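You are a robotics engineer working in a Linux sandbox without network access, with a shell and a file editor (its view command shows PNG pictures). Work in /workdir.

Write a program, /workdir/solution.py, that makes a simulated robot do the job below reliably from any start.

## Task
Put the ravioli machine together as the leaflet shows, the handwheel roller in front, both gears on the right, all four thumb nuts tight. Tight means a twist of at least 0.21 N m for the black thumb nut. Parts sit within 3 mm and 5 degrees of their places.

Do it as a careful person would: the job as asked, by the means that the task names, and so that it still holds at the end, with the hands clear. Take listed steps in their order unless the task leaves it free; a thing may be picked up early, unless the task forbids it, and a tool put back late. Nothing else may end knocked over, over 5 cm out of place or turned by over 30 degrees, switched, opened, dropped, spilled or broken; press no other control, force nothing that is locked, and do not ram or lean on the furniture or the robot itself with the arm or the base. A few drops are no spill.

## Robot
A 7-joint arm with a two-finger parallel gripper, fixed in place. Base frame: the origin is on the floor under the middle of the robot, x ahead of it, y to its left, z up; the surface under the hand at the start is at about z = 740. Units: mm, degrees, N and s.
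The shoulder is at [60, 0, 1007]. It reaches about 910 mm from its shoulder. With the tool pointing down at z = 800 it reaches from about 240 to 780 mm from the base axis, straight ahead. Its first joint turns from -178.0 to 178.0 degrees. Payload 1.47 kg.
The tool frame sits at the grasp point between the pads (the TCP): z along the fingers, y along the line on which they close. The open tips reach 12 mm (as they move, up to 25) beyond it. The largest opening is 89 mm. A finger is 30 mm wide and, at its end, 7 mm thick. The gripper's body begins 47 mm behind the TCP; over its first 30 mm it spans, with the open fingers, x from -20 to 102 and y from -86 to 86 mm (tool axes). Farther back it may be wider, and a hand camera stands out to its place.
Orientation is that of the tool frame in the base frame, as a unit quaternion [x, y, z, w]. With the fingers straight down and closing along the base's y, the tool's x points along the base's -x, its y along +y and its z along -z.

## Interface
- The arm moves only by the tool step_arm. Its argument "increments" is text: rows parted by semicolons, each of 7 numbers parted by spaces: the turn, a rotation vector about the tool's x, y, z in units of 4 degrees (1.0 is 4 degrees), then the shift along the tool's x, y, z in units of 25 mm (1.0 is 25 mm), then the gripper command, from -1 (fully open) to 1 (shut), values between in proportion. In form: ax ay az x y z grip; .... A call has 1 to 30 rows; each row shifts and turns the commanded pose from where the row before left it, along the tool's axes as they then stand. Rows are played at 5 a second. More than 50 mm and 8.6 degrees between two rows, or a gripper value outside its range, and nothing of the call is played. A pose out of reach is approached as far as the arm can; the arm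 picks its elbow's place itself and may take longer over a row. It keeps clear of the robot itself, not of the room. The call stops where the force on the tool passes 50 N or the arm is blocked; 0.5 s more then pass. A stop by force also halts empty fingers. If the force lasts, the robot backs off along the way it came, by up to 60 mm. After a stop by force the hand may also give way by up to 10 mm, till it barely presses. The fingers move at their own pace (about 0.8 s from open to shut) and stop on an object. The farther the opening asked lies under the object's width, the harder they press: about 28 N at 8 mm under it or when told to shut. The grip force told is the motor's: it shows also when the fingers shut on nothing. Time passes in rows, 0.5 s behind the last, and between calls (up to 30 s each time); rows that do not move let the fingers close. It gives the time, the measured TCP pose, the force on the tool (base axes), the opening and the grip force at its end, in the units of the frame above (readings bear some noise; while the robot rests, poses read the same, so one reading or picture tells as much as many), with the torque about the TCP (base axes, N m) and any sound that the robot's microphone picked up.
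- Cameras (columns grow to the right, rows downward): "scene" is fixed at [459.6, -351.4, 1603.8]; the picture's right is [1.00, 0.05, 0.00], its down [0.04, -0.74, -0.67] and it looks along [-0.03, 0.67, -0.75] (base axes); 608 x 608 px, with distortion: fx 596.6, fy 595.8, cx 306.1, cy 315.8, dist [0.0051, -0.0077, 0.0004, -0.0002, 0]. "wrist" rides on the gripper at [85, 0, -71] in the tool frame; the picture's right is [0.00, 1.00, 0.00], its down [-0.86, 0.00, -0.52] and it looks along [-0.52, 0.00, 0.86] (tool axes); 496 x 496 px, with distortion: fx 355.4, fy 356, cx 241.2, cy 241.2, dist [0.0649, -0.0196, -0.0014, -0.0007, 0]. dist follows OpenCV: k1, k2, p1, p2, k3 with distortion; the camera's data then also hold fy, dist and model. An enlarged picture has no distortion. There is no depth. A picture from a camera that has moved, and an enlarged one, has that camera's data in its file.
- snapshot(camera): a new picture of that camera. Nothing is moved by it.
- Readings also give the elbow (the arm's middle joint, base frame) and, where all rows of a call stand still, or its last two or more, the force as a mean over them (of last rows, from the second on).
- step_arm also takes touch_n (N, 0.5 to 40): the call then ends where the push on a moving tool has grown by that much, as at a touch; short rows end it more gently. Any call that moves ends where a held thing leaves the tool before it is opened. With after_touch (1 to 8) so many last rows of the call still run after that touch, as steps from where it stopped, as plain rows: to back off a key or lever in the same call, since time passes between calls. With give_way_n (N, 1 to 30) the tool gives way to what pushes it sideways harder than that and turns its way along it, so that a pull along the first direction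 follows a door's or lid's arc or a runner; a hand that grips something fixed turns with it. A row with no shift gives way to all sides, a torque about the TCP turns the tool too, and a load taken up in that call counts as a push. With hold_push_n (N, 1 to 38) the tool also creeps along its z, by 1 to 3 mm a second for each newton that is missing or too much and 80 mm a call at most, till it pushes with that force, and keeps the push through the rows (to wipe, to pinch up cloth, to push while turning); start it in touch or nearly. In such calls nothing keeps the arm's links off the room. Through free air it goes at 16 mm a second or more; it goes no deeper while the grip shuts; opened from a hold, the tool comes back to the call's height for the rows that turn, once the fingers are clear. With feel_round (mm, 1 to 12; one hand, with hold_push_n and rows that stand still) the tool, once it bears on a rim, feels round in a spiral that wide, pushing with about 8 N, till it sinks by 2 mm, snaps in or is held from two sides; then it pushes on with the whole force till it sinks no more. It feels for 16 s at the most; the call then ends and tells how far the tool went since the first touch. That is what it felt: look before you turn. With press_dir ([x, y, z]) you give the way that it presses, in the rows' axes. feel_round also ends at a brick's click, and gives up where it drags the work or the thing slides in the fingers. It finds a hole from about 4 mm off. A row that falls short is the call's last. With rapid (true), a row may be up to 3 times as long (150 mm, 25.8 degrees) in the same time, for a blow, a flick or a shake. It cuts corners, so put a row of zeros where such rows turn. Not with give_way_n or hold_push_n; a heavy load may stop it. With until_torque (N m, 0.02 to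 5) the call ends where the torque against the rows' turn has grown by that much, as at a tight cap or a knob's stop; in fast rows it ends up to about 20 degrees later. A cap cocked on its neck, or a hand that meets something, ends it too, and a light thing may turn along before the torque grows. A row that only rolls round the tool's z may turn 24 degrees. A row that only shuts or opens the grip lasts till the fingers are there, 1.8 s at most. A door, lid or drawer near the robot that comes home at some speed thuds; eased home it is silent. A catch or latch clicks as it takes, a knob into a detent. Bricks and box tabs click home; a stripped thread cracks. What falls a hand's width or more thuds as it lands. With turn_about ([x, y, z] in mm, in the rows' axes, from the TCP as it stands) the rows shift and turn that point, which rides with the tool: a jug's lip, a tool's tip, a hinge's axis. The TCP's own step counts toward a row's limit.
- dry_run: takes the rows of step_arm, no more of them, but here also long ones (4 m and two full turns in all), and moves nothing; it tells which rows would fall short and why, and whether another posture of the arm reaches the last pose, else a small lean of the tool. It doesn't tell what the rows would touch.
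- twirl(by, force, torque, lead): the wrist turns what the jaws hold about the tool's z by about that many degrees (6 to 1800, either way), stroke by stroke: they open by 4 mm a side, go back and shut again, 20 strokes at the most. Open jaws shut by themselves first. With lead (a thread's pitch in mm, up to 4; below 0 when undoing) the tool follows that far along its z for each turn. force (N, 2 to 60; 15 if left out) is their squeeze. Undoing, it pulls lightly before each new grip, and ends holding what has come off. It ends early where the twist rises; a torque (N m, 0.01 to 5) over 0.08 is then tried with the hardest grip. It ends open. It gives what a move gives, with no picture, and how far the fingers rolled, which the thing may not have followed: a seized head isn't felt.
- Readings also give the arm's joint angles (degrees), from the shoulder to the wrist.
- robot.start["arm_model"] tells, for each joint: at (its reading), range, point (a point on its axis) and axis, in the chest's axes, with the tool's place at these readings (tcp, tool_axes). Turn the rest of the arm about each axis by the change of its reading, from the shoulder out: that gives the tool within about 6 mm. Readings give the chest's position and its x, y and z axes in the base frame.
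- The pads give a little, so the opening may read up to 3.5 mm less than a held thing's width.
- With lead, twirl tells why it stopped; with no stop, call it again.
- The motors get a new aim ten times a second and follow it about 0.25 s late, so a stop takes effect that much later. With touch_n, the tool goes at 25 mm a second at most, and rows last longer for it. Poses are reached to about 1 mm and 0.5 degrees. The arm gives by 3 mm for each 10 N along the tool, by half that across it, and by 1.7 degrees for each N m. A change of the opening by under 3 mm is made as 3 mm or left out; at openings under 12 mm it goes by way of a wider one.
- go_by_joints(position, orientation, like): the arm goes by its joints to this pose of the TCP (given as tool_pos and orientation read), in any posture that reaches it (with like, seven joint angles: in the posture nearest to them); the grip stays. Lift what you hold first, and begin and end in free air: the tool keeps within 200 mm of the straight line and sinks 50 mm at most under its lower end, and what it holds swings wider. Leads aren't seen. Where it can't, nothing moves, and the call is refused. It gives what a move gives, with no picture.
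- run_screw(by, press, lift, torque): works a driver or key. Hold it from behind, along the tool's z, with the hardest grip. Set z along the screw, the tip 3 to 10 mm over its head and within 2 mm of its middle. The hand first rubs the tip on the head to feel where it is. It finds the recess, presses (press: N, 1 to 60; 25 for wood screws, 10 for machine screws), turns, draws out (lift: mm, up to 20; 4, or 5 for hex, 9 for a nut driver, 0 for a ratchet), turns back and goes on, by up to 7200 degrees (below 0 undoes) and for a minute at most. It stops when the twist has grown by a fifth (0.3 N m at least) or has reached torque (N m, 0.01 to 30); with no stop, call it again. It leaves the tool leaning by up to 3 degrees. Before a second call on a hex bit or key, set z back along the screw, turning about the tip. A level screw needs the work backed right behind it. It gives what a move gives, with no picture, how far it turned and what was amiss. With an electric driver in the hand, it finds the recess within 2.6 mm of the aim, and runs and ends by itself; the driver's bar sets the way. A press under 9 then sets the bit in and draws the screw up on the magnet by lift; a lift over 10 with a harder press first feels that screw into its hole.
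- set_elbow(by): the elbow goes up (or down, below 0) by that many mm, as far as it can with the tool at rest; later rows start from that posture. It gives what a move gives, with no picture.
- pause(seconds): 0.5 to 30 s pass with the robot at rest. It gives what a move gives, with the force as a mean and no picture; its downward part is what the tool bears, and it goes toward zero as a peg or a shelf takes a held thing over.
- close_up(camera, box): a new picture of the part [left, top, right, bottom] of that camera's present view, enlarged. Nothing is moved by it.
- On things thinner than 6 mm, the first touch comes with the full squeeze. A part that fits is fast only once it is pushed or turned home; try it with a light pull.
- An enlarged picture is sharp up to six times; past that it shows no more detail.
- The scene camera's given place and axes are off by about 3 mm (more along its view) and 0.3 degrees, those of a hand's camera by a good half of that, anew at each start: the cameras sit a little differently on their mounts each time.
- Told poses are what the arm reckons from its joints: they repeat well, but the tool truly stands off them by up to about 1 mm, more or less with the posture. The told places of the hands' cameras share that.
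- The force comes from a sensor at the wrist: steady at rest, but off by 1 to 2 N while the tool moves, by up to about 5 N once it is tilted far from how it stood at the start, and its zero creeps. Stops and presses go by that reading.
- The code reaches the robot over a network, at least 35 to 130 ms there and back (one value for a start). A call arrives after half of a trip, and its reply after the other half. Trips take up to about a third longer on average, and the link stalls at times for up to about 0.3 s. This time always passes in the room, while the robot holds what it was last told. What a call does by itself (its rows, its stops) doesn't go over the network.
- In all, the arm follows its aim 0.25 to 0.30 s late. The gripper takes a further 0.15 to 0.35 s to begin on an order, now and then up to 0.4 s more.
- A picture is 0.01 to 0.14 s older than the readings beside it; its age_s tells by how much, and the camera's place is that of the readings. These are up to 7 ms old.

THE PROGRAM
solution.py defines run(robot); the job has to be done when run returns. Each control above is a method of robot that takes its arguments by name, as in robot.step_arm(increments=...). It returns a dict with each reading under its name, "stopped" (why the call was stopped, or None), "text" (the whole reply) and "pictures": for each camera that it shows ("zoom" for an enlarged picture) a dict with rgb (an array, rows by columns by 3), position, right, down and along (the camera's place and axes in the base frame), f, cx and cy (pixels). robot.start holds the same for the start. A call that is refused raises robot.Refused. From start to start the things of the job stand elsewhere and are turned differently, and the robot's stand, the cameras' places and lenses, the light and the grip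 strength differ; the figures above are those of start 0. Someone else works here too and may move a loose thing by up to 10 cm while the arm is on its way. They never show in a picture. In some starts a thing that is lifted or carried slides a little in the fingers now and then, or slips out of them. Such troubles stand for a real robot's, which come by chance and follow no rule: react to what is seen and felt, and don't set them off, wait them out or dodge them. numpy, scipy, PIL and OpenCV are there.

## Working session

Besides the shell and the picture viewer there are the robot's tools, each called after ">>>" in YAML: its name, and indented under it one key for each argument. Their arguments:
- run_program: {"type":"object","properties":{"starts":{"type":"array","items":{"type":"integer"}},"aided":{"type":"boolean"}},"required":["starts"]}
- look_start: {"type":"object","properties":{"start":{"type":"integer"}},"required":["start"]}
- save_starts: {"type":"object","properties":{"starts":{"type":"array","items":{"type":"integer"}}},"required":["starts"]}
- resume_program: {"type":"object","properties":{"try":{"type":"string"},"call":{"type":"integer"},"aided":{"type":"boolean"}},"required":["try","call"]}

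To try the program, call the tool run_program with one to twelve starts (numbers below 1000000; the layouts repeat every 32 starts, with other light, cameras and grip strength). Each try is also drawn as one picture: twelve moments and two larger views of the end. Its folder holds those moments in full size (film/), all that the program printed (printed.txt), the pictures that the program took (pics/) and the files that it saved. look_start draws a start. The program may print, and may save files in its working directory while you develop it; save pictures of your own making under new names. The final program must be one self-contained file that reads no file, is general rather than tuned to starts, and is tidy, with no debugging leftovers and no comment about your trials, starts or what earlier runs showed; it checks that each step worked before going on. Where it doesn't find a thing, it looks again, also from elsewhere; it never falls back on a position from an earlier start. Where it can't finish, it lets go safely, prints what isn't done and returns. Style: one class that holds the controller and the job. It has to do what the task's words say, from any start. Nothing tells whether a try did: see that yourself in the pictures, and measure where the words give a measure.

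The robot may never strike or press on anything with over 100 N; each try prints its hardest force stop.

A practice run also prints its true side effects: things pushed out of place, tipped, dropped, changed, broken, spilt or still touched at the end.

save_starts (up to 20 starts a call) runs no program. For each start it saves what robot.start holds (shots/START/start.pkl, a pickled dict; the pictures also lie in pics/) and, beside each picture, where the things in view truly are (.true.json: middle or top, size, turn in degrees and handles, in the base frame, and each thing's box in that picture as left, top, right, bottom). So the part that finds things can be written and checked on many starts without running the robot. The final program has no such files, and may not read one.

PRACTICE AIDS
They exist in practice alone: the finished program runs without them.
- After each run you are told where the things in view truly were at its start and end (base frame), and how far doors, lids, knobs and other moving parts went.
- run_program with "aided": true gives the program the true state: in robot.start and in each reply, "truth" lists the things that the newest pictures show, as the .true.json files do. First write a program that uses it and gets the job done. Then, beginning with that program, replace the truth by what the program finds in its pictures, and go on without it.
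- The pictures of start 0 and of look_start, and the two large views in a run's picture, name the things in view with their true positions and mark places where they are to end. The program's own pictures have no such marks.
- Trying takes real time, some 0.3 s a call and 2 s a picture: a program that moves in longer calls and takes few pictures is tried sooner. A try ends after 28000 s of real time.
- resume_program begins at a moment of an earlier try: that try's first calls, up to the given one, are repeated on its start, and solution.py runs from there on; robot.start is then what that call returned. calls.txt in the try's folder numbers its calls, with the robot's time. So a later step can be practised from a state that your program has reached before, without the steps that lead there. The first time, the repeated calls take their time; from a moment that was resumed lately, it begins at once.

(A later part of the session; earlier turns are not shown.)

```bash
cd /workdir; my/lg 024 2 | tail -22 | cut -c1-160; my/lg 024 2 100 126 | head -50 | cut -c1-150
```

```text
Setback: there is no free way for the hand.
RECOVER spot [-83.6 123.5   0.0] truth [85 27 87]/0 [-85 -26  87]/0 [-86  27  87]/0 [-83 121  11]/0
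== #123 white bearing -> [ 85.0 -26.5  76.0]  from [-83.6 123.5   0.0] w25 c1.0 tilt10 | seat drop 0.0 tilt0 (1s cpu)
Setback: there is no free way for the hand.
RECOVER spot [-83.6 123.5   0.0] truth [85 27 87]/0 [-85 -26  87]/0 [-86  27  87]/0 [-83 121  11]/0
== #124 white bearing -> [ 85.0 -26.5  76.0]  from [-83.6 123.5   0.0] w25 c0.0 tilt10 | seat drop 0.0 tilt0 (1s cpu)
Setback: there is no free way for the hand.
RECOVER spot [-83.6 123.5   0.0] truth [85 27 87]/0 [-85 -26  87]/0 [-86  27  87]/0 [-83 121  11]/0
== #125 white bearing -> [ 85.0 -26.5  76.0]  from [-83.6 123.5   0.0] w25 c0.5 tilt10 | seat drop 0.0 tilt0 (1s cpu)
Setback: there is no free way for the hand.
RECOVER spot [-83.6 123.5   0.0] truth [85 27 87]/0 [-85 -26  87]/0 [-86  27  87]/0 [-83 121  11]/0
Traceback (most recent call last):
  File "/workdir/my/devrun.py", line 101, in run
    try: (then or Dev.assemble)(d)
         ~~~~~~~~~~~~~~~~~~~~~~^^^
  File "/workdir/my/core.py", line 1713, in assemble
    self.fill(kind, seat)
    ~~~~~~~~~^^^^^^^^^^^^
  File "/workdir/my/core.py", line 1699, in fill
    raise Setback(f'a {kind} could not be put in')
core.Setback: a white bearing could not be put in
END robot 287s wall 597s
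   #100 254s step_ [-74.7  82.6 243.5] F[-0.1  0.1  0.0] w43.1 
   #101 255s go_by [-78.0  80.9 234.2] F[0.2 0.0 0.0] w43.1 
   #102 257s step_ [-78.0  81.0 233.7] F[ 0.1  0.2 -0.1] w88.5 
   #104 260s go_by [-54.7 120.4 235.3] F[ 0.0 -0.3  0.2] w88.5 
gather 2 views 0s:  lacking []
== #105 white bearing -> [ 85.0 -26.5  76.0]  from [-81.2 120.9   0.1] w25 c1.0 tilt5 | seat drop 0.0 tilt0 (1s cpu)
   #106 263s step_ [-54.6 120.4 235.3] F[ 0.1 -0.3  0.2] w35.6 
   #107 267s go_by [-73.5  79.4 224.3] F[-0.1  0.1  0.4] w35.6 
   #108 272s step_t [-74.8 114.5 127.9] F[0.0 0.5 0.3] w35.6 
line_up moved [ 0.4  0.0 -0.0] [-0.0  0.0 -0.9] credit 0.48 TRUE-ours [-0.7  0.3 -0.1] tilt 0
   #110 277s step_t [-80.1 119.7  39.0] F[0.3 0.1 0.4] w35.6 
   #111 278s step_ [-80.0 119.7  39.1] F[0.1 0.2 0.6] w25.5 
   #112 281s step_t [-80.5 120.2  84.2] F[0.2 0.2 0.1] w25.5 
Setback: there is no free way for the hand.
RECOVER spot [-83.2 122.3  45.3] truth [85 27 87]/0 [-85 -26  87]/0 [-86  27  87]/0 [-82 121  56]/0
   #114 284s step_t [-80.8 121.4  38.9] F[0.2 0.3 0.3] w25.5 TOUCH 
   #115 285s step_ [-80.6 119.8  39.2] F[0.3 0.2 0.3] w34.7 
   #116 287s step_ [-78.3 118.3  73.7] F[0.2 0.2 0.4] w34.7 
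gather 0 views 0s:  lacking []
== #116 white bearing -> [ 85.0 -26.5  76.0]  from [-83.6 123.5   0.0] w25 c0.0 tilt5 | seat drop 0.0 tilt0 (1s cpu)
Setback: there is no free way for the hand.
RECOVER spot [-83.6 123.5   0.0] truth [85 27 87]/0 [-85 -26  87]/0 [-86  27  87]/0 [-83 121  11]/0
gather 0 views 0s:  lacking []
== #117 white bearing -> [ 85.0 -26.5  76.0]  from [-83.6 123.5   0.0] w25 c0.0 tilt5 | seat drop 0.0 tilt0 (1s cpu)
Setback: there is no free way for the hand.
RECOVER spot [-83.6 123.5   0.0] truth [85 27 87]/0 [-85 -26  87]/0 [-86  27  87]/0 [-83 121  11]/0
gather 0 views 0s:  lacking []
== #118 white bearing -> [ 85.0 -26.5  76.0]  from [-83.6 123.5   0.0] w25 c0.0 tilt5 | seat drop 0.0 tilt0 (1s cpu)
Setback: there is no free way for the hand.
RECOVER spot [-83.6 123.5   0.0] truth [85 27 87]/0 [-85 -26  87]/0 [-86  27  87]/0 [-83 121  11]/0
gather 0 views 0s:  lacking []
== #119 white bearing -> [ 85.0 -26.5  76.0]  from [-83.6 123.5   0.0] w25 c1.0 tilt10 | seat drop 0.0 tilt0 (1s cpu)
Setback: there is no free way for the hand.
RECOVER spot [-83.6 123.5   0.0] truth [85 27 87]/0 [-85 -26  87]/0 [-86  27  87]/0 [-83 121  11]/0
gather 0 views 0s:  lacking []
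== #120 white bearing -> [ 85.0 -26.5  76.0]  from [-83.6 123.5   0.0] w25 c0.5 tilt10 | seat drop 0.0 tilt0 (1s cpu)
Setback: there is no free way for the hand.
RECOVER spot [-83.6 123.5   0.0] truth [85 27 87]/0 [-85 -26  87]/0 [-86  27  87]/0 [-83 121  11]/0
gather 0 views 0s:  lacking []
== #121 white bearing -> [ 85.0 -26.5  76.0]  from [-83.6 123.5   0.0] w25 c0.0 tilt5 | seat drop 0.0 tilt0 (1s cpu)
Setback: there is no free way for the hand.
RECOVER spot [-83.6 123.5   0.0] truth [85 27 87]/0 [-85 -26  87]/0 [-86  27  87]/0 [-83 121  11]/0
gather 0 views 0s:  lacking []
== #122 white bearing -> [ 85.0 -26.5  76.0]  from [-83.6 123.5   0.0] w25 c0.0 tilt5 | seat drop 0.0 tilt0 (1s cpu)
Setback: there is no free way for the hand.
RECOVER spot [-83.6 123.5   0.0] truth [85 27 87]/0 [-85 -26  87]/0 [-86  27  87]/0 [-83 121  11]/0
gather 0 views 0s:  lacking []
== #123 white bearing -> [ 85.0 -26.5  76.0]  from [-83.6 123.5   0.0] w25 c1.0 tilt10 | seat drop 0.0 tilt0 (1s cpu)
Setback: there is no free way for the hand.
RECOVER spot [-83.6 123.5   0.0] truth [85 27 87]/0 [-85 -26  87]/0 [-86  27  87]/0 [-83 121  11]/0
```

```bash
cd /workdir; my/lg 024 10 | grep -E "^==|Setb|RECOV|REFUS|Error|END" | cut -c1-160 | uniq | tail -42; my/lg 024 10 | grep SEEN | cut -c1-120
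```

```text
== #21 pan -> [-0.0  0.0  8.0]  from [ 410.4 -105.0   -0.0] w3 c0.0 tilt0 | seat drop 0.0 tilt0 (0s cpu)
== #43 white bearing -> [-85.0  26.5  76.0]  from [-328.4  -97.7    0.0] w25 c0.0 tilt0 | seat drop 0.0 tilt0 (3s cpu)
== #57 white bearing -> [-85.0 -26.5  76.0]  from [-384.0 -150.0    0.0] w25 c0.0 tilt0 | seat drop 0.0 tilt0 (2s cpu)
== #70 white bearing -> [85.0 26.5 76.0]  from [-465.2  -76.0    0.0] w25 c0.8 tilt15 | seat drop 0.0 tilt15 (2s cpu)
== #85 white bearing -> [ 85.0 -26.5  76.0]  from [-132.8  128.5    0.0] w41 c2.8 tilt15 | STAGE drop 0.0 tilt15 (13s cpu)
== #99 white bearing -> [ 85.0 -26.5  76.0]  from [ 367.6 -112.3    0.0] w25 c0.0 tilt0 | seat drop 0.0 tilt0 (1s cpu)
== #113 plain roller -> [-0.0 26.5 98.0]  from [-299.6   81.9   36.0] w52 c0.8 tilt17 | seat drop 0.0 tilt21 (1s cpu)
== #129 handwheel roller -> [ -0.0 -26.5  98.0]  from [-303.1    1.4   36.0] w52 c0.0 tilt15 | seat drop 0.0 tilt67 (1s cpu)
== #148 blue bearing -> [-85.0  26.5  98.0]  from [-444.2 -183.4   -0.0] w25 c1.0 tilt0 | seat drop 0.0 tilt0 (3s cpu)
== #161 blue bearing -> [-85.0 -26.5  98.0]  from [-196.3  -90.1    0.0] w25 c1.0 tilt0 | seat drop 4.0 tilt0 (3s cpu)
== #175 blue bearing -> [85.0 26.5 98.0]  from [-137.7  -93.4    0.0] w25 c4.3 tilt60 | seat drop 16.0 tilt60 (2s cpu)
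== #190 blue bearing -> [ 85.0 -26.5  98.0]  from [-211.2  152.7    0.0] w33 c1.7 tilt30 | STAGE drop 0.0 tilt30 (13s cpu)
== #203 blue bearing -> [ 85.0 -26.5  98.0]  from [-410.3 -182.0    0.0] w25 c1.0 tilt0 | seat drop 16.0 tilt0 (1s cpu)
== #216 guard -> [-0.0 60.0 68.0]  from [297.3  58.1   6.0] w4 c0.5 tilt8 | seat drop 12.0 tilt0 (7s cpu)
== #230 guard -> [ -0.0 -60.0  68.0]  from [316.1  93.7   6.0] w4 c0.5 tilt14 | seat drop 12.0 tilt0 (3s cpu)
Setback: the guard is not where it was.
RECOVER spot [316.1  93.7   6.0] truth [268  89  31]/0
== #239 guard -> [ -0.0 -60.0  68.0]  from [268.2  88.6   6.0] w4 c2.2 tilt30 | seat drop 12.0 tilt30 (4s cpu)
== #242 guard -> [ -0.0 -60.0  68.0]  from [276.7  71.0   6.0] w4 c1.3 tilt15 | seat drop 12.0 tilt15 (4s cpu)
== #244 guard -> [ -0.0 -60.0  68.0]  from [268.1  89.3   6.0] w4 c2.2 tilt30 | seat drop 12.0 tilt30 (4s cpu)
== #246 guard -> [ -0.0 -60.0  68.0]  from [276.3  72.0   6.0] w4 c1.3 tilt15 | seat drop 12.0 tilt15 (5s cpu)
== #248 guard -> [ -0.0 -60.0  68.0]  from [268.1  89.6   6.0] w4 c2.2 tilt30 | seat drop 12.0 tilt30 (4s cpu)
== #250 guard -> [ -0.0 -60.0  68.0]  from [275.7  73.0   6.0] w4 c1.3 tilt15 | seat drop 12.0 tilt15 (4s cpu)
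== #252 guard -> [ -0.0 -60.0  68.0]  from [268.1  89.3   6.0] w4 c2.2 tilt30 | seat drop 12.0 tilt30 (4s cpu)
== #254 guard -> [ -0.0 -60.0  68.0]  from [276.3  71.8   6.0] w4 c1.3 tilt15 | seat drop 12.0 tilt15 (4s cpu)
== #256 guard -> [ -0.0 -60.0  68.0]  from [268.1  89.6   6.0] w4 c2.2 tilt30 | seat drop 12.0 tilt30 (4s cpu)
== #258 guard -> [ -0.0 -60.0  68.0]  from [276.0  73.0   6.0] w4 c1.3 tilt15 | seat drop 12.0 tilt15 (4s cpu)
== #260 guard -> [ -0.0 -60.0  68.0]  from [268.2  89.2   6.0] w4 c2.2 tilt30 | seat drop 12.0 tilt30 (4s cpu)
    raise Setback(f'a {kind} could not be put in')
core.Setback: a guard could not be put in
END robot 704s wall 1286s
SEEN1 pan off [ 0.1 -0.0 -0.5] [-0.1 -0.2 -0.2] credit 0.43 TRUE-ours [0.9 0.7 0.0] tilt 0
SEEN1 white bearing off [-0.0  0.0  1.3] [-0.1 -0.1  0.4] credit 0.49 TRUE-ours [0.4 0.4 0.0] tilt 0
SEEN1 white bearing off [0.0 0.0 0.6] [-0.1 -0.0 -0.1] credit 0.50 TRUE-ours [0.3 1.1 0.0] tilt 0
SEEN1 white bearing off [-0.0 -0.0  1.3] [ 0.0 -0.0 -0.3] credit 0.45 TRUE-ours [0.1 0.2 0.0] tilt 0
SEEN1 white bearing off [ 0.1 -0.0  1.1] [-0.0  0.4  0.8] credit 0.49 TRUE-ours [-0.0 -0.5  0.0] tilt 0
SEEN1 plain roller off [-0.0 -0.1 -0.1] [-0.0  0.4 -0.1] credit 0.45 TRUE-ours [-0.5  0.3  0.0] tilt 8
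SEEN1 handwheel roller off [-0.1  0.0 -0.3] [-0.0  0.0  0.2] credit 0.26 TRUE-ours [-1.8  0.3  0.0] tilt 47
SEEN2 handwheel roller off [-0.2  0.0  0.1] [0.0 0.1 0.1] credit 0.35 TRUE-ours [-1.8  0.3  0.0] tilt 47
SEEN1 blue bearing off [-0.1  0.0  0.5] [-0.2 -0.5  0.3] credit 0.56 TRUE-ours [0.4 0.4 0.0] tilt 0
SEEN1 blue bearing off [0.0 0.0 0.0] [-0.1 -0.0  0.1] credit 0.52 TRUE-ours [-0.4  0.4  0.0] tilt 0
SEEN1 blue bearing off [ 0.1 -0.0  0.6] [ 0.1  0.3 -1.4] credit 0.47 TRUE-ours [0.1 0.2 0.0] tilt 0
SEEN1 blue bearing off [0.1 0.0 0.1] [-0.1  0.3  0.9] credit 0.51 TRUE-ours [-0.0 -0.5  0.0] tilt 0
SEEN1 guard off [0.0 0.1 0.4] [0.0 0.0 0.6] credit 0.49 TRUE-ours [-0.4  0.1  0.0] tilt 0
```

```bash
cd /workdir; ls; ls src my runs | head -150; wc -l src/*.py
```

```text
my
pics
runs
shots
solution.py
src
start0
my:
__pycache__
a.png
b.png
bar.pkl
bar.png
blue.pkl
blue.png
c.png
core.py
d.png
data.py
dev.py
devrun.py
ex.py
f_frame.py
f_parts.py
fit.py
frame.pkl
frame2.pkl
guard.pkl
guard.png
hopper.pkl
hopper.png
leaf.py
lg
mock0.py
mock1.py
mont.py
o1.txt
o2.txt
pan.pkl
pan.png
pp
sc0.png
sc1.png
sc2.png
sc3.png
surv.py
t1.py
t10.py
t11.py
t12.py
t13.py
t14.py
t15.py
t2.py
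t3.py
t4.py
t5.py
t6.py
t7.py
t8.py
t9.py
things0.pkl
things1.pkl
things10.pkl
things11.pkl
things12.pkl
things13.pkl
things14.pkl
things15.pkl
things2.pkl
things3.pkl
things4.pkl
things5.pkl
things6.pkl
things7.pkl
things8.pkl
things9.pkl
white.pkl
white.png

runs:
002_start2
004_start6
005_start6
006_start3
007_start3
008_start6
009_start6
010_start6
011_start6
012_start6
013_start6
014_start0
014_start1
014_start2
014_start3
015_start0
015_start1
015_start2
015_start3
016_start10
016_start11
016_start12
016_start13
016_start14
016_start15
016_start4
016_start5
016_start6
016_start7
016_start8
016_start9
017_start0
017_start1
017_start10
017_start6
018_start0
019_start0
020_start0
021_start6
022_start10
023_start10
024_start0
024_start10
024_start12
024_start2

src:
build.sh
p1_geometry.py
p2_shapes.py
p3_vision.py
p4_arm.py
p5_kit.py
p6_plan.py
p7_find.py
p8_job.py
  168 src/p1_geometry.py
  221 src/p2_shapes.py
  321 src/p3_vision.py
   91 src/p4_arm.py
  130 src/p5_kit.py
  181 src/p6_plan.py
  114 src/p7_find.py
  492 src/p8_job.py
 1718 total
```

```bash
cd /workdir; cat src/p8_job.py
```

```text
# ---------------------------------------------------------------------------
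# The job

WIDE = 88
TIGHT = 0.32
THREAD = 1.25
# Where to look for the parts, round by round, in the frame's axes.
SURVEY = [[(-440, 0), (-220, 0), (0, -110), (220, 0), (440, 0)],
          [(-330, 130), (0, 150), (330, 130), (330, -150), (-330, -150)],
          [(-550, -80), (-150, 100), (-100, -180), (150, 60), (550, -80)]]
DITHERS = [(0, 0), (0, 0), (0, 3), (0, -3)]


class Setback(Exception):
    """A step went wrong; the robot has to look again."""


class Assembler:
    """Keeps track of the things on the table and puts the machine together."""

    def __init__(self, robot):
        self.robot, self.state = robot, robot.start
        self.tool, self.arm = tool_pose(robot.start), make_arm(robot.start)
        self.camera = inverse(self.tool) @ camera_pose(robot.start['pictures']['wrist'])
        self.mount = np.eye(4)
        self.opening, self.squeeze = WIDE, 0
        self.frame, self.region, self.things = None, None, []
        self.unseen = raised_floor(280)
        self.held, self.in_hand, self.way_back = None, None, None
        self.spot = self.tool[:3, 3]
        self.dice = np.random.default_rng(0)

    # -- Moving -------------------------------------------------------------

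    def call(self, control, **arguments):
        """Work one of the robot's controls; why it stopped, if it did."""
        reply = getattr(self.robot, control)(**arguments)
        self.state = {**self.state, **reply}
        self.tool = tool_pose(self.state)
        stopped = reply.get('stopped') or ''
        if self.held:
            self.held.pose = self.tool @ self.in_hand
            self.spot = self.held.pose[:3, 3]
            empty = self.state['opening'] < self.opening - 0.6 * self.squeeze
            if empty or 'left the tool' in stopped:
                part, self.held = self.held, None
                self.opening, self.squeeze = self.opening - self.squeeze, 0
                self.forget(part)
                raise Setback(f'the {part.kind} slipped out of the fingers')
        return stopped

    def step(self, rows, **options):
        grip = max(1 - (self.opening - self.squeeze) / 44.4, -1)
        text = '; '.join(' '.join(f'{value:.4f}' for value in (*row, grip)) for row in rows)
        return self.call('step_arm', increments=text, **options)

    def move(self, *goals, stride=25.0, touch=None):
        """Move in straight lines, stride mm a row; False if a touch ended that."""
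        rows = []
        for start, goal in zip((self.tool, *goals), goals):
            change = inverse(start) @ goal
            way, spin = change[:3, 3], rotation_vector(change)
            count = int(max(np.linalg.norm(way) / stride, np.linalg.norm(spin) / 5)) + 1
            rows += [np.r_[spin / 4, way @ turn(spin, index / count)[:3, :3] / 25] / count
                     for index in range(count)]
        rows.append(np.zeros(6))
        for first in range(0, len(rows), 30):
            stopped = self.step(rows[first:first + 30], **({'touch_n': touch} if touch else {}))
            if touch and 'as much as was asked' in stopped:
                return False
            if stopped:
                raise Setback(stopped)
        return True

    def set_jaws(self, opening):
        if opening != self.opening or self.squeeze:
            self.held, self.opening, self.squeeze = None, opening, 0
            self.step([np.zeros(6)])

    def obstacles(self, without=None):
        things = [thing for thing in self.things if thing is not self.held and thing is not without]
        column = rod((*self.arm.shoulder[:2], 0), self.arm.shoulder + 70 * Z, 110)
        return np.vstack([solids_of(things), self.unseen, column])

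    def hull(self, opening):
        """Spheres on the hand and what it holds, few enough to check long ways."""
        centres, radii = hand_shape(opening).hull
        if self.held:
            more = SHAPES[self.held.kind].hull
            centres = np.vstack([centres, apply(self.in_hand, more[0])])
            radii = np.r_[radii, more[1]]
        return centres[::3], radii[::3]

    def travel(self, goal):
        """Go to the goal: out into free air, across by the joints, and in again."""
        distance, angle = apart(self.tool, goal)
        if distance > 15 or angle > 10:
            solids, hull = np.vstack([self.obstacles(), FLOOR]), self.hull(self.opening)
            way = way_between(self.arm, solids, hull, self.tool, goal, self.state['joint angles'])
            if not way:
                raise Setback('there is no free way for the hand')
            start, end = way
            if start.length:
                self.move(start.pose)
            self.swing(end.pose, end.joints)
            if not end.length:
                return
        if not self.move(goal, touch=8):
            raise Setback('the hand met something on its way')

    def swing(self, pose, joints):
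        """Go by the joints; in two halves, if the robot will not go all the way at once."""
        try:
            stopped = self.call('go_by_joints', position=pose[:3, 3].tolist(), like=joints.tolist(),
                                orientation=Rotation.from_matrix(pose[:3, :3]).as_quat().tolist())
        except self.robot.Refused as refusal:
            halfway = (joints + self.state['joint angles']) / 2
            if np.abs(joints - halfway).max() < 15:
                raise Setback(str(refusal)) from refusal
            self.swing(forward(self.arm, halfway[None])[0][0], halfway)
            self.swing(pose, joints)
        else:
            if stopped:
                raise Setback(stopped)

    # -- Looking ------------------------------------------------------------

    def look(self):
        self.call('snapshot', camera='wrist')
        picture = self.state['pictures']['wrist']
        fingers = hand_shape(max(round(self.state['opening']), 0)).solids[6:]
        return make_view(picture, camera_pose(picture) @ self.mount, moved(fingers, self.tool))

    def view_of(self, point, distance, unlike=(), slant=0):
        """A picture of the point from this far, if possible from another side than those views.
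        The list is empty if the camera cannot get there."""
        tilts, cameras = map(np.array, zip(*[
            (tilt, shift(*point) @ side @ turn(X, 180 + tilt) @ roll @ shift(z=-distance))
            for tilt in (0, 12, 24, 36, 48) for side in spins(Z, 8 if tilt else 1)
            for roll in spins(Z, 12)]))
        tools = cameras @ inverse(self.camera)
        joints = postures(self.arm, tools)
        cost = (strain(self.arm, joints) + np.abs(tilts - slant) / 12
                + np.nan_to_num(np.abs(joints - self.state['joint angles']).max(1)) / 150)
        for view in unlike:
            steps = inverse(view.camera) @ cameras
            cost += 3 * np.exp(-(np.linalg.norm(rotation_vector(steps), axis=1) / 60) ** 2)
            cost += 3 * np.exp(-(np.linalg.norm(steps[:, :3, 3], axis=1) / 120) ** 2)
        gaps = gaps_at(np.vstack([self.obstacles(), FLOOR]), self.hull(WIDE), tools)
        cost[gaps < FREE_AIR] = np.inf
        for index in np.argsort(cost)[:min(8, np.isfinite(cost).sum())]:
            with suppress(Setback):
                self.travel(tools[index])
                self.set_jaws(WIDE)
                return [self.look()]
        return []

    def walls(self, without):
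        return solids_of([thing for thing in self.things if thing is not without], 'walls')

    def forget(self, thing):
        self.things = [other for other in self.things if other is not thing]

    def lacking(self, kind):
        return KIT[kind].count - sum(thing.kind == kind for thing in self.things)

    def loose(self, kind):
        return [thing for thing in self.things if thing.kind == kind and not thing.placed]

    def find_frame(self):
        """Find the red frame, and with its help the error of the hand camera's mount."""
        form, nothing, views = SHAPES['frame'], solids_of([]), []
        for _ in range(3):
            self.call('snapshot', camera='scene')
            for spot in red_spots(self.state['pictures']['scene']):
                for view in self.view_of(spot, 430, views):
                    views.append(view)
                    area = (shift(*spot[:2], TABLE), both(110), both(110))
                    found = search(form, np.eye(4), [view], nothing, area, range(0, 180, 4), 1, 3)
                    sure, pose = best_fit('frame', [found[0][1]], [view], nothing, 2 * FLAT)
                    if sure > CREDIBLE:
                        self.measure_frame(pose)
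                        return
        raise Setback('the frame was not found')

    def measure_frame(self, pose):
        if (pose[:3, 3] - self.arm.shoulder) @ pose[:3, 1] < 0:
            pose = pose @ turn(Z, 180)
        self.unseen = np.vstack([raised_floor(150), moved(LEAFLET_ROOM, pose)])
        views = []
        for _ in range(4):
            views += self.view_of(apply(pose, 70 * Z), 310, views, slant=20)
        if not views:
            raise Setback('the frame cannot be seen from near by')
        self.frame, self.mount = calibrate(pose, views)
        self.things = [make_thing('frame', self.frame, placed=True)]

    def gather(self, views, area, upset):
        """Search the views for what is lacking; with upset, also for parts that fell over."""
        for kind, entry in KIT.items():
            if views and self.lacking(kind):
                within = (self.frame, both(220), (120, 330)) if kind == 'leaflet' else area
                rests = [entry.usual] + (entry.rests if upset else [])
                self.things += find(kind, self.lacking(kind), rests, views, self.things, within)
        return not any(self.lacking(kind) for kind, _ in STEPS)

    def survey(self, upset=False):
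        """Look the table over until all parts are known."""
        views = []
        for spots in SURVEY:
            for x, y in spots:
                views += self.view_of(apply(self.frame, (x, y, 0)), 430)
            if self.gather(views, (self.frame, both(680), (-270, 280)), upset):
                break
        self.unseen = moved(LEAFLET_ROOM, self.frame)[:self.lacking('leaflet')]

    def review(self, spot):
        """Look again at the parts around this spot, and for what has gone from there."""
        spot, views = np.r_[spot[:2], TABLE + 10], []
        for reach, distance, slant in ((130, 330, 10), (220, 380, 25)):
            for _ in range(2):
                views += self.view_of(spot, distance, views, slant)
            for part in [part for kind, _ in STEPS for part in self.loose(kind)]:
                others = self.walls(part)
                if (np.linalg.norm(part.pose[:3, 3] - spot) < 160
                        and judge(SHAPES[part.kind], part.pose, views, others).seen > 0.6):
                    sure, part.pose = refit(part, views, others)
                    if sure < CREDIBLE:
                        self.forget(part)
            if self.gather(views, (shift(*spot[:2], TABLE), both(reach), both(reach)), True):
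                return

    def frame_error(self, view):
        """How far the frame, seen from here, lies off where the arm reckons it to be."""
        seen = fit(SHAPES['frame'], self.frame, [view], self.walls(self.things[0]),
                   np.array([1, 1, 0.5, 0, 0, 0.2]), reaches=(4, 3, 2, 2))
        return seen @ inverse(self.frame)

    def sight_held(self, view):
        """See whether the part has slid down or turned between the pads."""
        kind, pose, others = self.held.kind, self.held.pose, self.walls(self.held)
        upright = turn(Y, np.degrees(np.arctan2(-self.tool[2, 0], -self.tool[2, 2])))
        pads = self.tool @ shift(z=18) @ upright
        size = np.abs(apply(inverse(pads) @ pose, SHAPES[kind].points)).max()
        slack = np.array([0.1, 0.1, 1, 0.1, 20 / size, 0.1])
        slid = [raised(pads @ turn(Y, tilt / size) @ inverse(pads) @ pose, -sag)
                for sag in (-3, 0, 3, 6, 9) for tilt in (-180, 0, 180)]
        least = CREDIBLE / 2
        for starts in ([pose], slid):
            sure, seen = best_fit(kind, starts, [view], others, slack, pads)
            if sure > least:
                least, self.held.pose, self.in_hand = 1.3 * sure, seen, inverse(self.tool) @ seen

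    def sits(self, part, seat):
        """Whether the part is seen on its seat.  If not, it is noted as seen, or as lost."""
        views = [self.look()]
        for _ in range(3):
            error = self.frame_error(views[-1])
            sure, pose = seat_fit(part.kind, error @ seat, views, self.walls(part))
            part.pose = inverse(error) @ pose
            if sure > CREDIBLE and on_seat(part.pose, seat):
                part.pose, part.placed = seat, True
                return True
            if len(views) < 3:
                views += self.view_of(seat[:3, 3], 270, views, slant=30)
        if sure < CREDIBLE:
            self.forget(part)
        return False

    # -- Taking and laying --------------------------------------------------

    def choose(self, parts, seat, doubt):
        """The part that is easiest to bring to the seat, how to take it and where to lay it.
        The more doubt there is, the likelier another grip than the best is tried."""
        kind = parts[0].kind
        best, landing = (np.inf,), seat @ KIT[kind].landing
        for staged in (False, True):
            for part in parts:
                solids = self.obstacles(part)
                source = make_place(self.arm, kind, part.pose, rocks=KIT[kind].rocks)
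                source.cost += doubt * self.dice.random(source.cost.shape)
                stages = stages_for(self.arm, solids, kind, self.region) if staged else []
                route = plan(self.arm, solids, source, stages,
                             make_place(self.arm, kind, landing, is_seat=True), best[0])
                if route[0] < best[0]:
                    best = (*route, part)
            if best[0] < 2 * REGRIP:
                break
        if np.isinf(best[0]):
            raise Setback(f'no {kind} lies where the hand can take it')
        return best[1:]

    def line_up(self, part, hold):
        """Stand off the part and look closely; False if it needs another hold after all."""
        self.spot = part.pose[:3, 3]
        self.set_jaws(min(hold.opening, self.opening))
        self.travel(hold.tool @ shift(z=-STANDOFF))
        self.set_jaws(hold.opening)
        sure, pose = refit(part, [self.look()], self.walls(part))
        if sure < CREDIBLE:
            raise Setback(f'the {part.kind} is not where it was')
        hold.tool = pose @ inverse(part.pose) @ hold.tool
        (distance, angle), part.pose = apart(part.pose, pose), pose
        place = Record(kind=part.kind, pose=pose, is_seat=False)
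        return (distance < 8 and angle < 9 and np.isfinite(
            check_hold(self.arm, self.obstacles(part), place, hold.grip, hold.tool)[0]))

    def take(self, part, hold):
        """Go in from the standoff and shut the fingers on the part."""
        standoff = hold.tool @ shift(z=-STANDOFF)
        if not self.move(standoff, hold.tool, touch=6):
            if apart(self.tool, hold.tool)[0] > 2.5:
                self.move(standoff)
                raise Setback(f'the fingers met something at the {part.kind}')
            self.move(self.tool @ shift(z=-0.5))
        x, _, z = (inverse(self.tool) @ hold.tool)[:3, 3]
        self.set_jaws(0)
        width, expected = self.state['opening'], hold.grip.width
        if not 0.5 * expected < width < expected + 4 or hold.grip.firm and width < expected - 4:
            self.set_jaws(hold.opening)
            self.move(standoff)
            raise Setback(f'the fingers missed the {part.kind}')
        self.held, self.opening, self.way_back = part, round(width), hold
        self.squeeze, self.in_hand = self.opening, inverse(self.tool) @ part.pose
        if hold.grip.firm:
            self.squeeze = min(KIT[part.kind].squeeze, self.opening)
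            self.in_hand = shift(x, 0, z) @ inverse(hold.grip.tool)

    def lower(self, above, goal, deepest):
        """Feel down to the goal, and round for the way in where the part bears on a rim."""
        self.move(above, deepest, stride=3, touch=6)
        for _ in range(2):
            if self.tool[2, 3] > goal[2, 3] + 4:
                self.step([np.zeros(6)] * 3, hold_push_n=8, feel_round=4,
                          press_dir=(-self.tool[2, :3]).tolist())
                too_deep = deepest[2, 3] - self.tool[2, 3]
                if too_deep > 1.5:
                    self.move(raised(self.tool, too_deep), stride=5)
        return self.tool[2, 3] <= goal[2, 3] + 4

    def lay(self, hold):
        """Carry the part to its place and set it down, still in the fingers."""
        part, solids = self.held, np.vstack([self.obstacles(), FLOOR])
        place = hold.tool @ inverse(hold.grip.tool)
        hover = max(free_height(solids, SHAPES[part.kind].hull, place, 11), hold.drop + 15)
        self.travel(raised(hold.tool, hover))
        self.squeeze = min(max(self.squeeze, 8), self.opening)
        for x, y in DITHERS:
            view = self.look()
            self.sight_held(view)
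            error = self.frame_error(view) if hold.is_seat else np.eye(4)
            goal = shift(*self.frame[:3, :2] @ (x, y)) @ error @ place @ inverse(self.in_hand)
            sag = np.clip(goal[2, 3] - hold.tool[2, 3], 0, 10)
            above = raised(goal, hover - sag)
            if self.lower(above, raised(goal, hold.drop), raised(goal, (hold.drop or -1.5) - sag)):
                return place
            self.move(raised(self.tool, above[2, 3] - self.tool[2, 3]), stride=10)
        raise Setback(f'the {part.kind} does not go in')

    def let_go(self, opening):
        self.set_jaws(opening)
        self.back_off()

    def back_off(self):
        """Draw the hand back along the fingers, as far as the arm's reach allows."""
        goals = np.array([self.tool @ shift(z=-back) for back in RETREATS])
        fine = stretch(self.arm, postures(self.arm, goals)) < self.arm.stretch - 10
        self.move(goals[fine.argmax() if fine.any() else -1], stride=15)

    def put_down(self):
        """Lay what the hand holds back where it was; failing that, on what is under it."""
        part = self.held
        try:
            part.pose = self.lay(self.way_back)
        except Setback:
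            with suppress(Setback):
                if self.held:
                    self.move(raised(self.tool, TABLE - self.tool[2, 3]), stride=5, touch=6)
        self.let_go(self.way_back.opening)

    # -- The steps ----------------------------------------------------------

    def fingertip_at(self, tips, start, part, touch):
        """Bring the shut fingers straight down to a point of the part, from start mm over it."""
        self.set_jaws(0)
        tools = np.array([shift(*tips) @ turn(Z, rotation_vector(self.frame)[2] + heading)
                          @ turn(X, 180) @ shift(z=-fingertip(0)) for heading in (-90, 90)])
        cost = strain(self.arm, postures(self.arm, tools))
        cost[hand_gaps(self.obstacles(part), 0, tools) < LEAST_GAP] = np.inf
        if np.isinf(cost.min()):
            raise Setback(f'the fingers cannot get at the {part.kind}')
        self.travel(raised(tools[cost.argmin()], start))
        self.move(tools[cost.argmin()], stride=3, touch=touch)

    def push_home(self, part, seat):
        """With a fingertip: the pan slides in from the front, all else goes down."""
        if part.kind == 'pan':
            self.fingertip_at(apply(self.frame, (0, 22, 17)), 25, part, 8)
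            self.move(shift(*35.5 * self.frame[:3, 1]) @ self.tool, stride=4, touch=8)
            self.move(shift(*-8 * self.frame[:3, 1]) @ self.tool)
            self.move(raised(self.tool, 150))
        else:
            high = part.pose[2, 3] - seat[2, 3]
            self.fingertip_at(apply(seat, KIT[part.kind].button), high + 15, part, 15)
            self.back_off()

    def tighten(self):
        """Turn the nut in the fingers until it no longer yields to the twist."""
        self.held, self.opening, self.squeeze = None, self.opening + 8, 0
        for _ in range(7):
            self.call('twirl', by=1800, force=15, torque=TIGHT, lead=THREAD)
            if 'rose to the torque' in self.state['text'] and self.state['fingers rolled'] < 30:
                return True
        return False

    def install(self, kind, seat, doubt):
        """One go at bringing a part to this seat; whether it now sits there."""
        if not self.loose(kind):
            self.survey(upset=True)
        there = [part for part in self.loose(kind) if over_seat(part.pose, seat)]
        if there and not there[0].pushed and (kind == 'pan' or KIT[kind].button):
            there[0].pushed = True
            self.push_home(there[0], seat)
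            return self.sits(there[0], seat)
        if not self.loose(kind):
            raise Setback(f'a {kind} is missing')
        taking, laying, part = self.choose(there or self.loose(kind), seat, doubt)
        if not self.line_up(part, taking):
            return False
        self.take(part, taking)
        if not (kind == 'nut' and laying.is_seat and over_seat(part.pose, seat, 3)):
            if not self.move(raised(self.tool, LIFT), touch=20):
                raise Setback(f'the {kind} is caught')
            part.pose, part.pushed = self.lay(laying), False
        tight = kind != 'nut' or not laying.is_seat or self.tighten()
        self.let_go(max(laying.opening, 43 * (kind == 'nut')))
        if not tight:
            raise Setback('the nut does not get tight')
        if kind == 'pan' and laying.is_seat:
            self.push_home(part, seat)
        if not laying.is_seat or self.sits(part, seat):
            return laying.is_seat
        raise Setback(f'the {kind} does not sit right')

    def recover(self, kind, seat):
        """Free the hand and find out how things lie now."""
        if self.held:
            with suppress(Setback):
                self.put_down()
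        if self.lacking(kind) and np.linalg.norm((self.spot - seat[:3, 3])[:2]) < 60:
            views = []
            for _ in range(2):
                views += self.view_of(seat[:3, 3], 270, views, slant=30)
            sure, pose = seat_fit(kind, seat, views, self.walls(None))
            if sure > CREDIBLE:
                self.things.append(make_thing(kind, pose))
        if not any(over_seat(part.pose, seat) for part in self.loose(kind)):
            self.review(self.spot)

    def fill(self, kind, seat):
        """Keep trying until a part of this kind sits on the seat."""
        setbacks = 0
        for _ in range(12):
            try:
                if self.install(kind, seat, max(setbacks - 1, 0)):
                    return
            except Setback as setback:
                print(f'Setback: {setback}.')
                setbacks += 1
                self.recover(kind, seat)
        raise Setback(f'a {kind} could not be put in')

    def to_do(self):
        return [(kind, self.frame @ seat) for kind, seats in STEPS for seat in seats
                if not any(thing.placed and np.allclose(thing.pose, self.frame @ seat)
                           for thing in self.things)]

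    def assemble(self):
        if self.region is None:
            self.find_frame()
            self.survey()
            places = np.float32([thing.pose[:2, 3] for thing in self.things])
            self.region = cv2.convexHull(places)[:, 0]
        for kind, seat in self.to_do():
            self.fill(kind, seat)
        self.view_of(apply(self.frame, 100 * Z), 430)


def run(robot):
    Assembler(robot).assemble()
```

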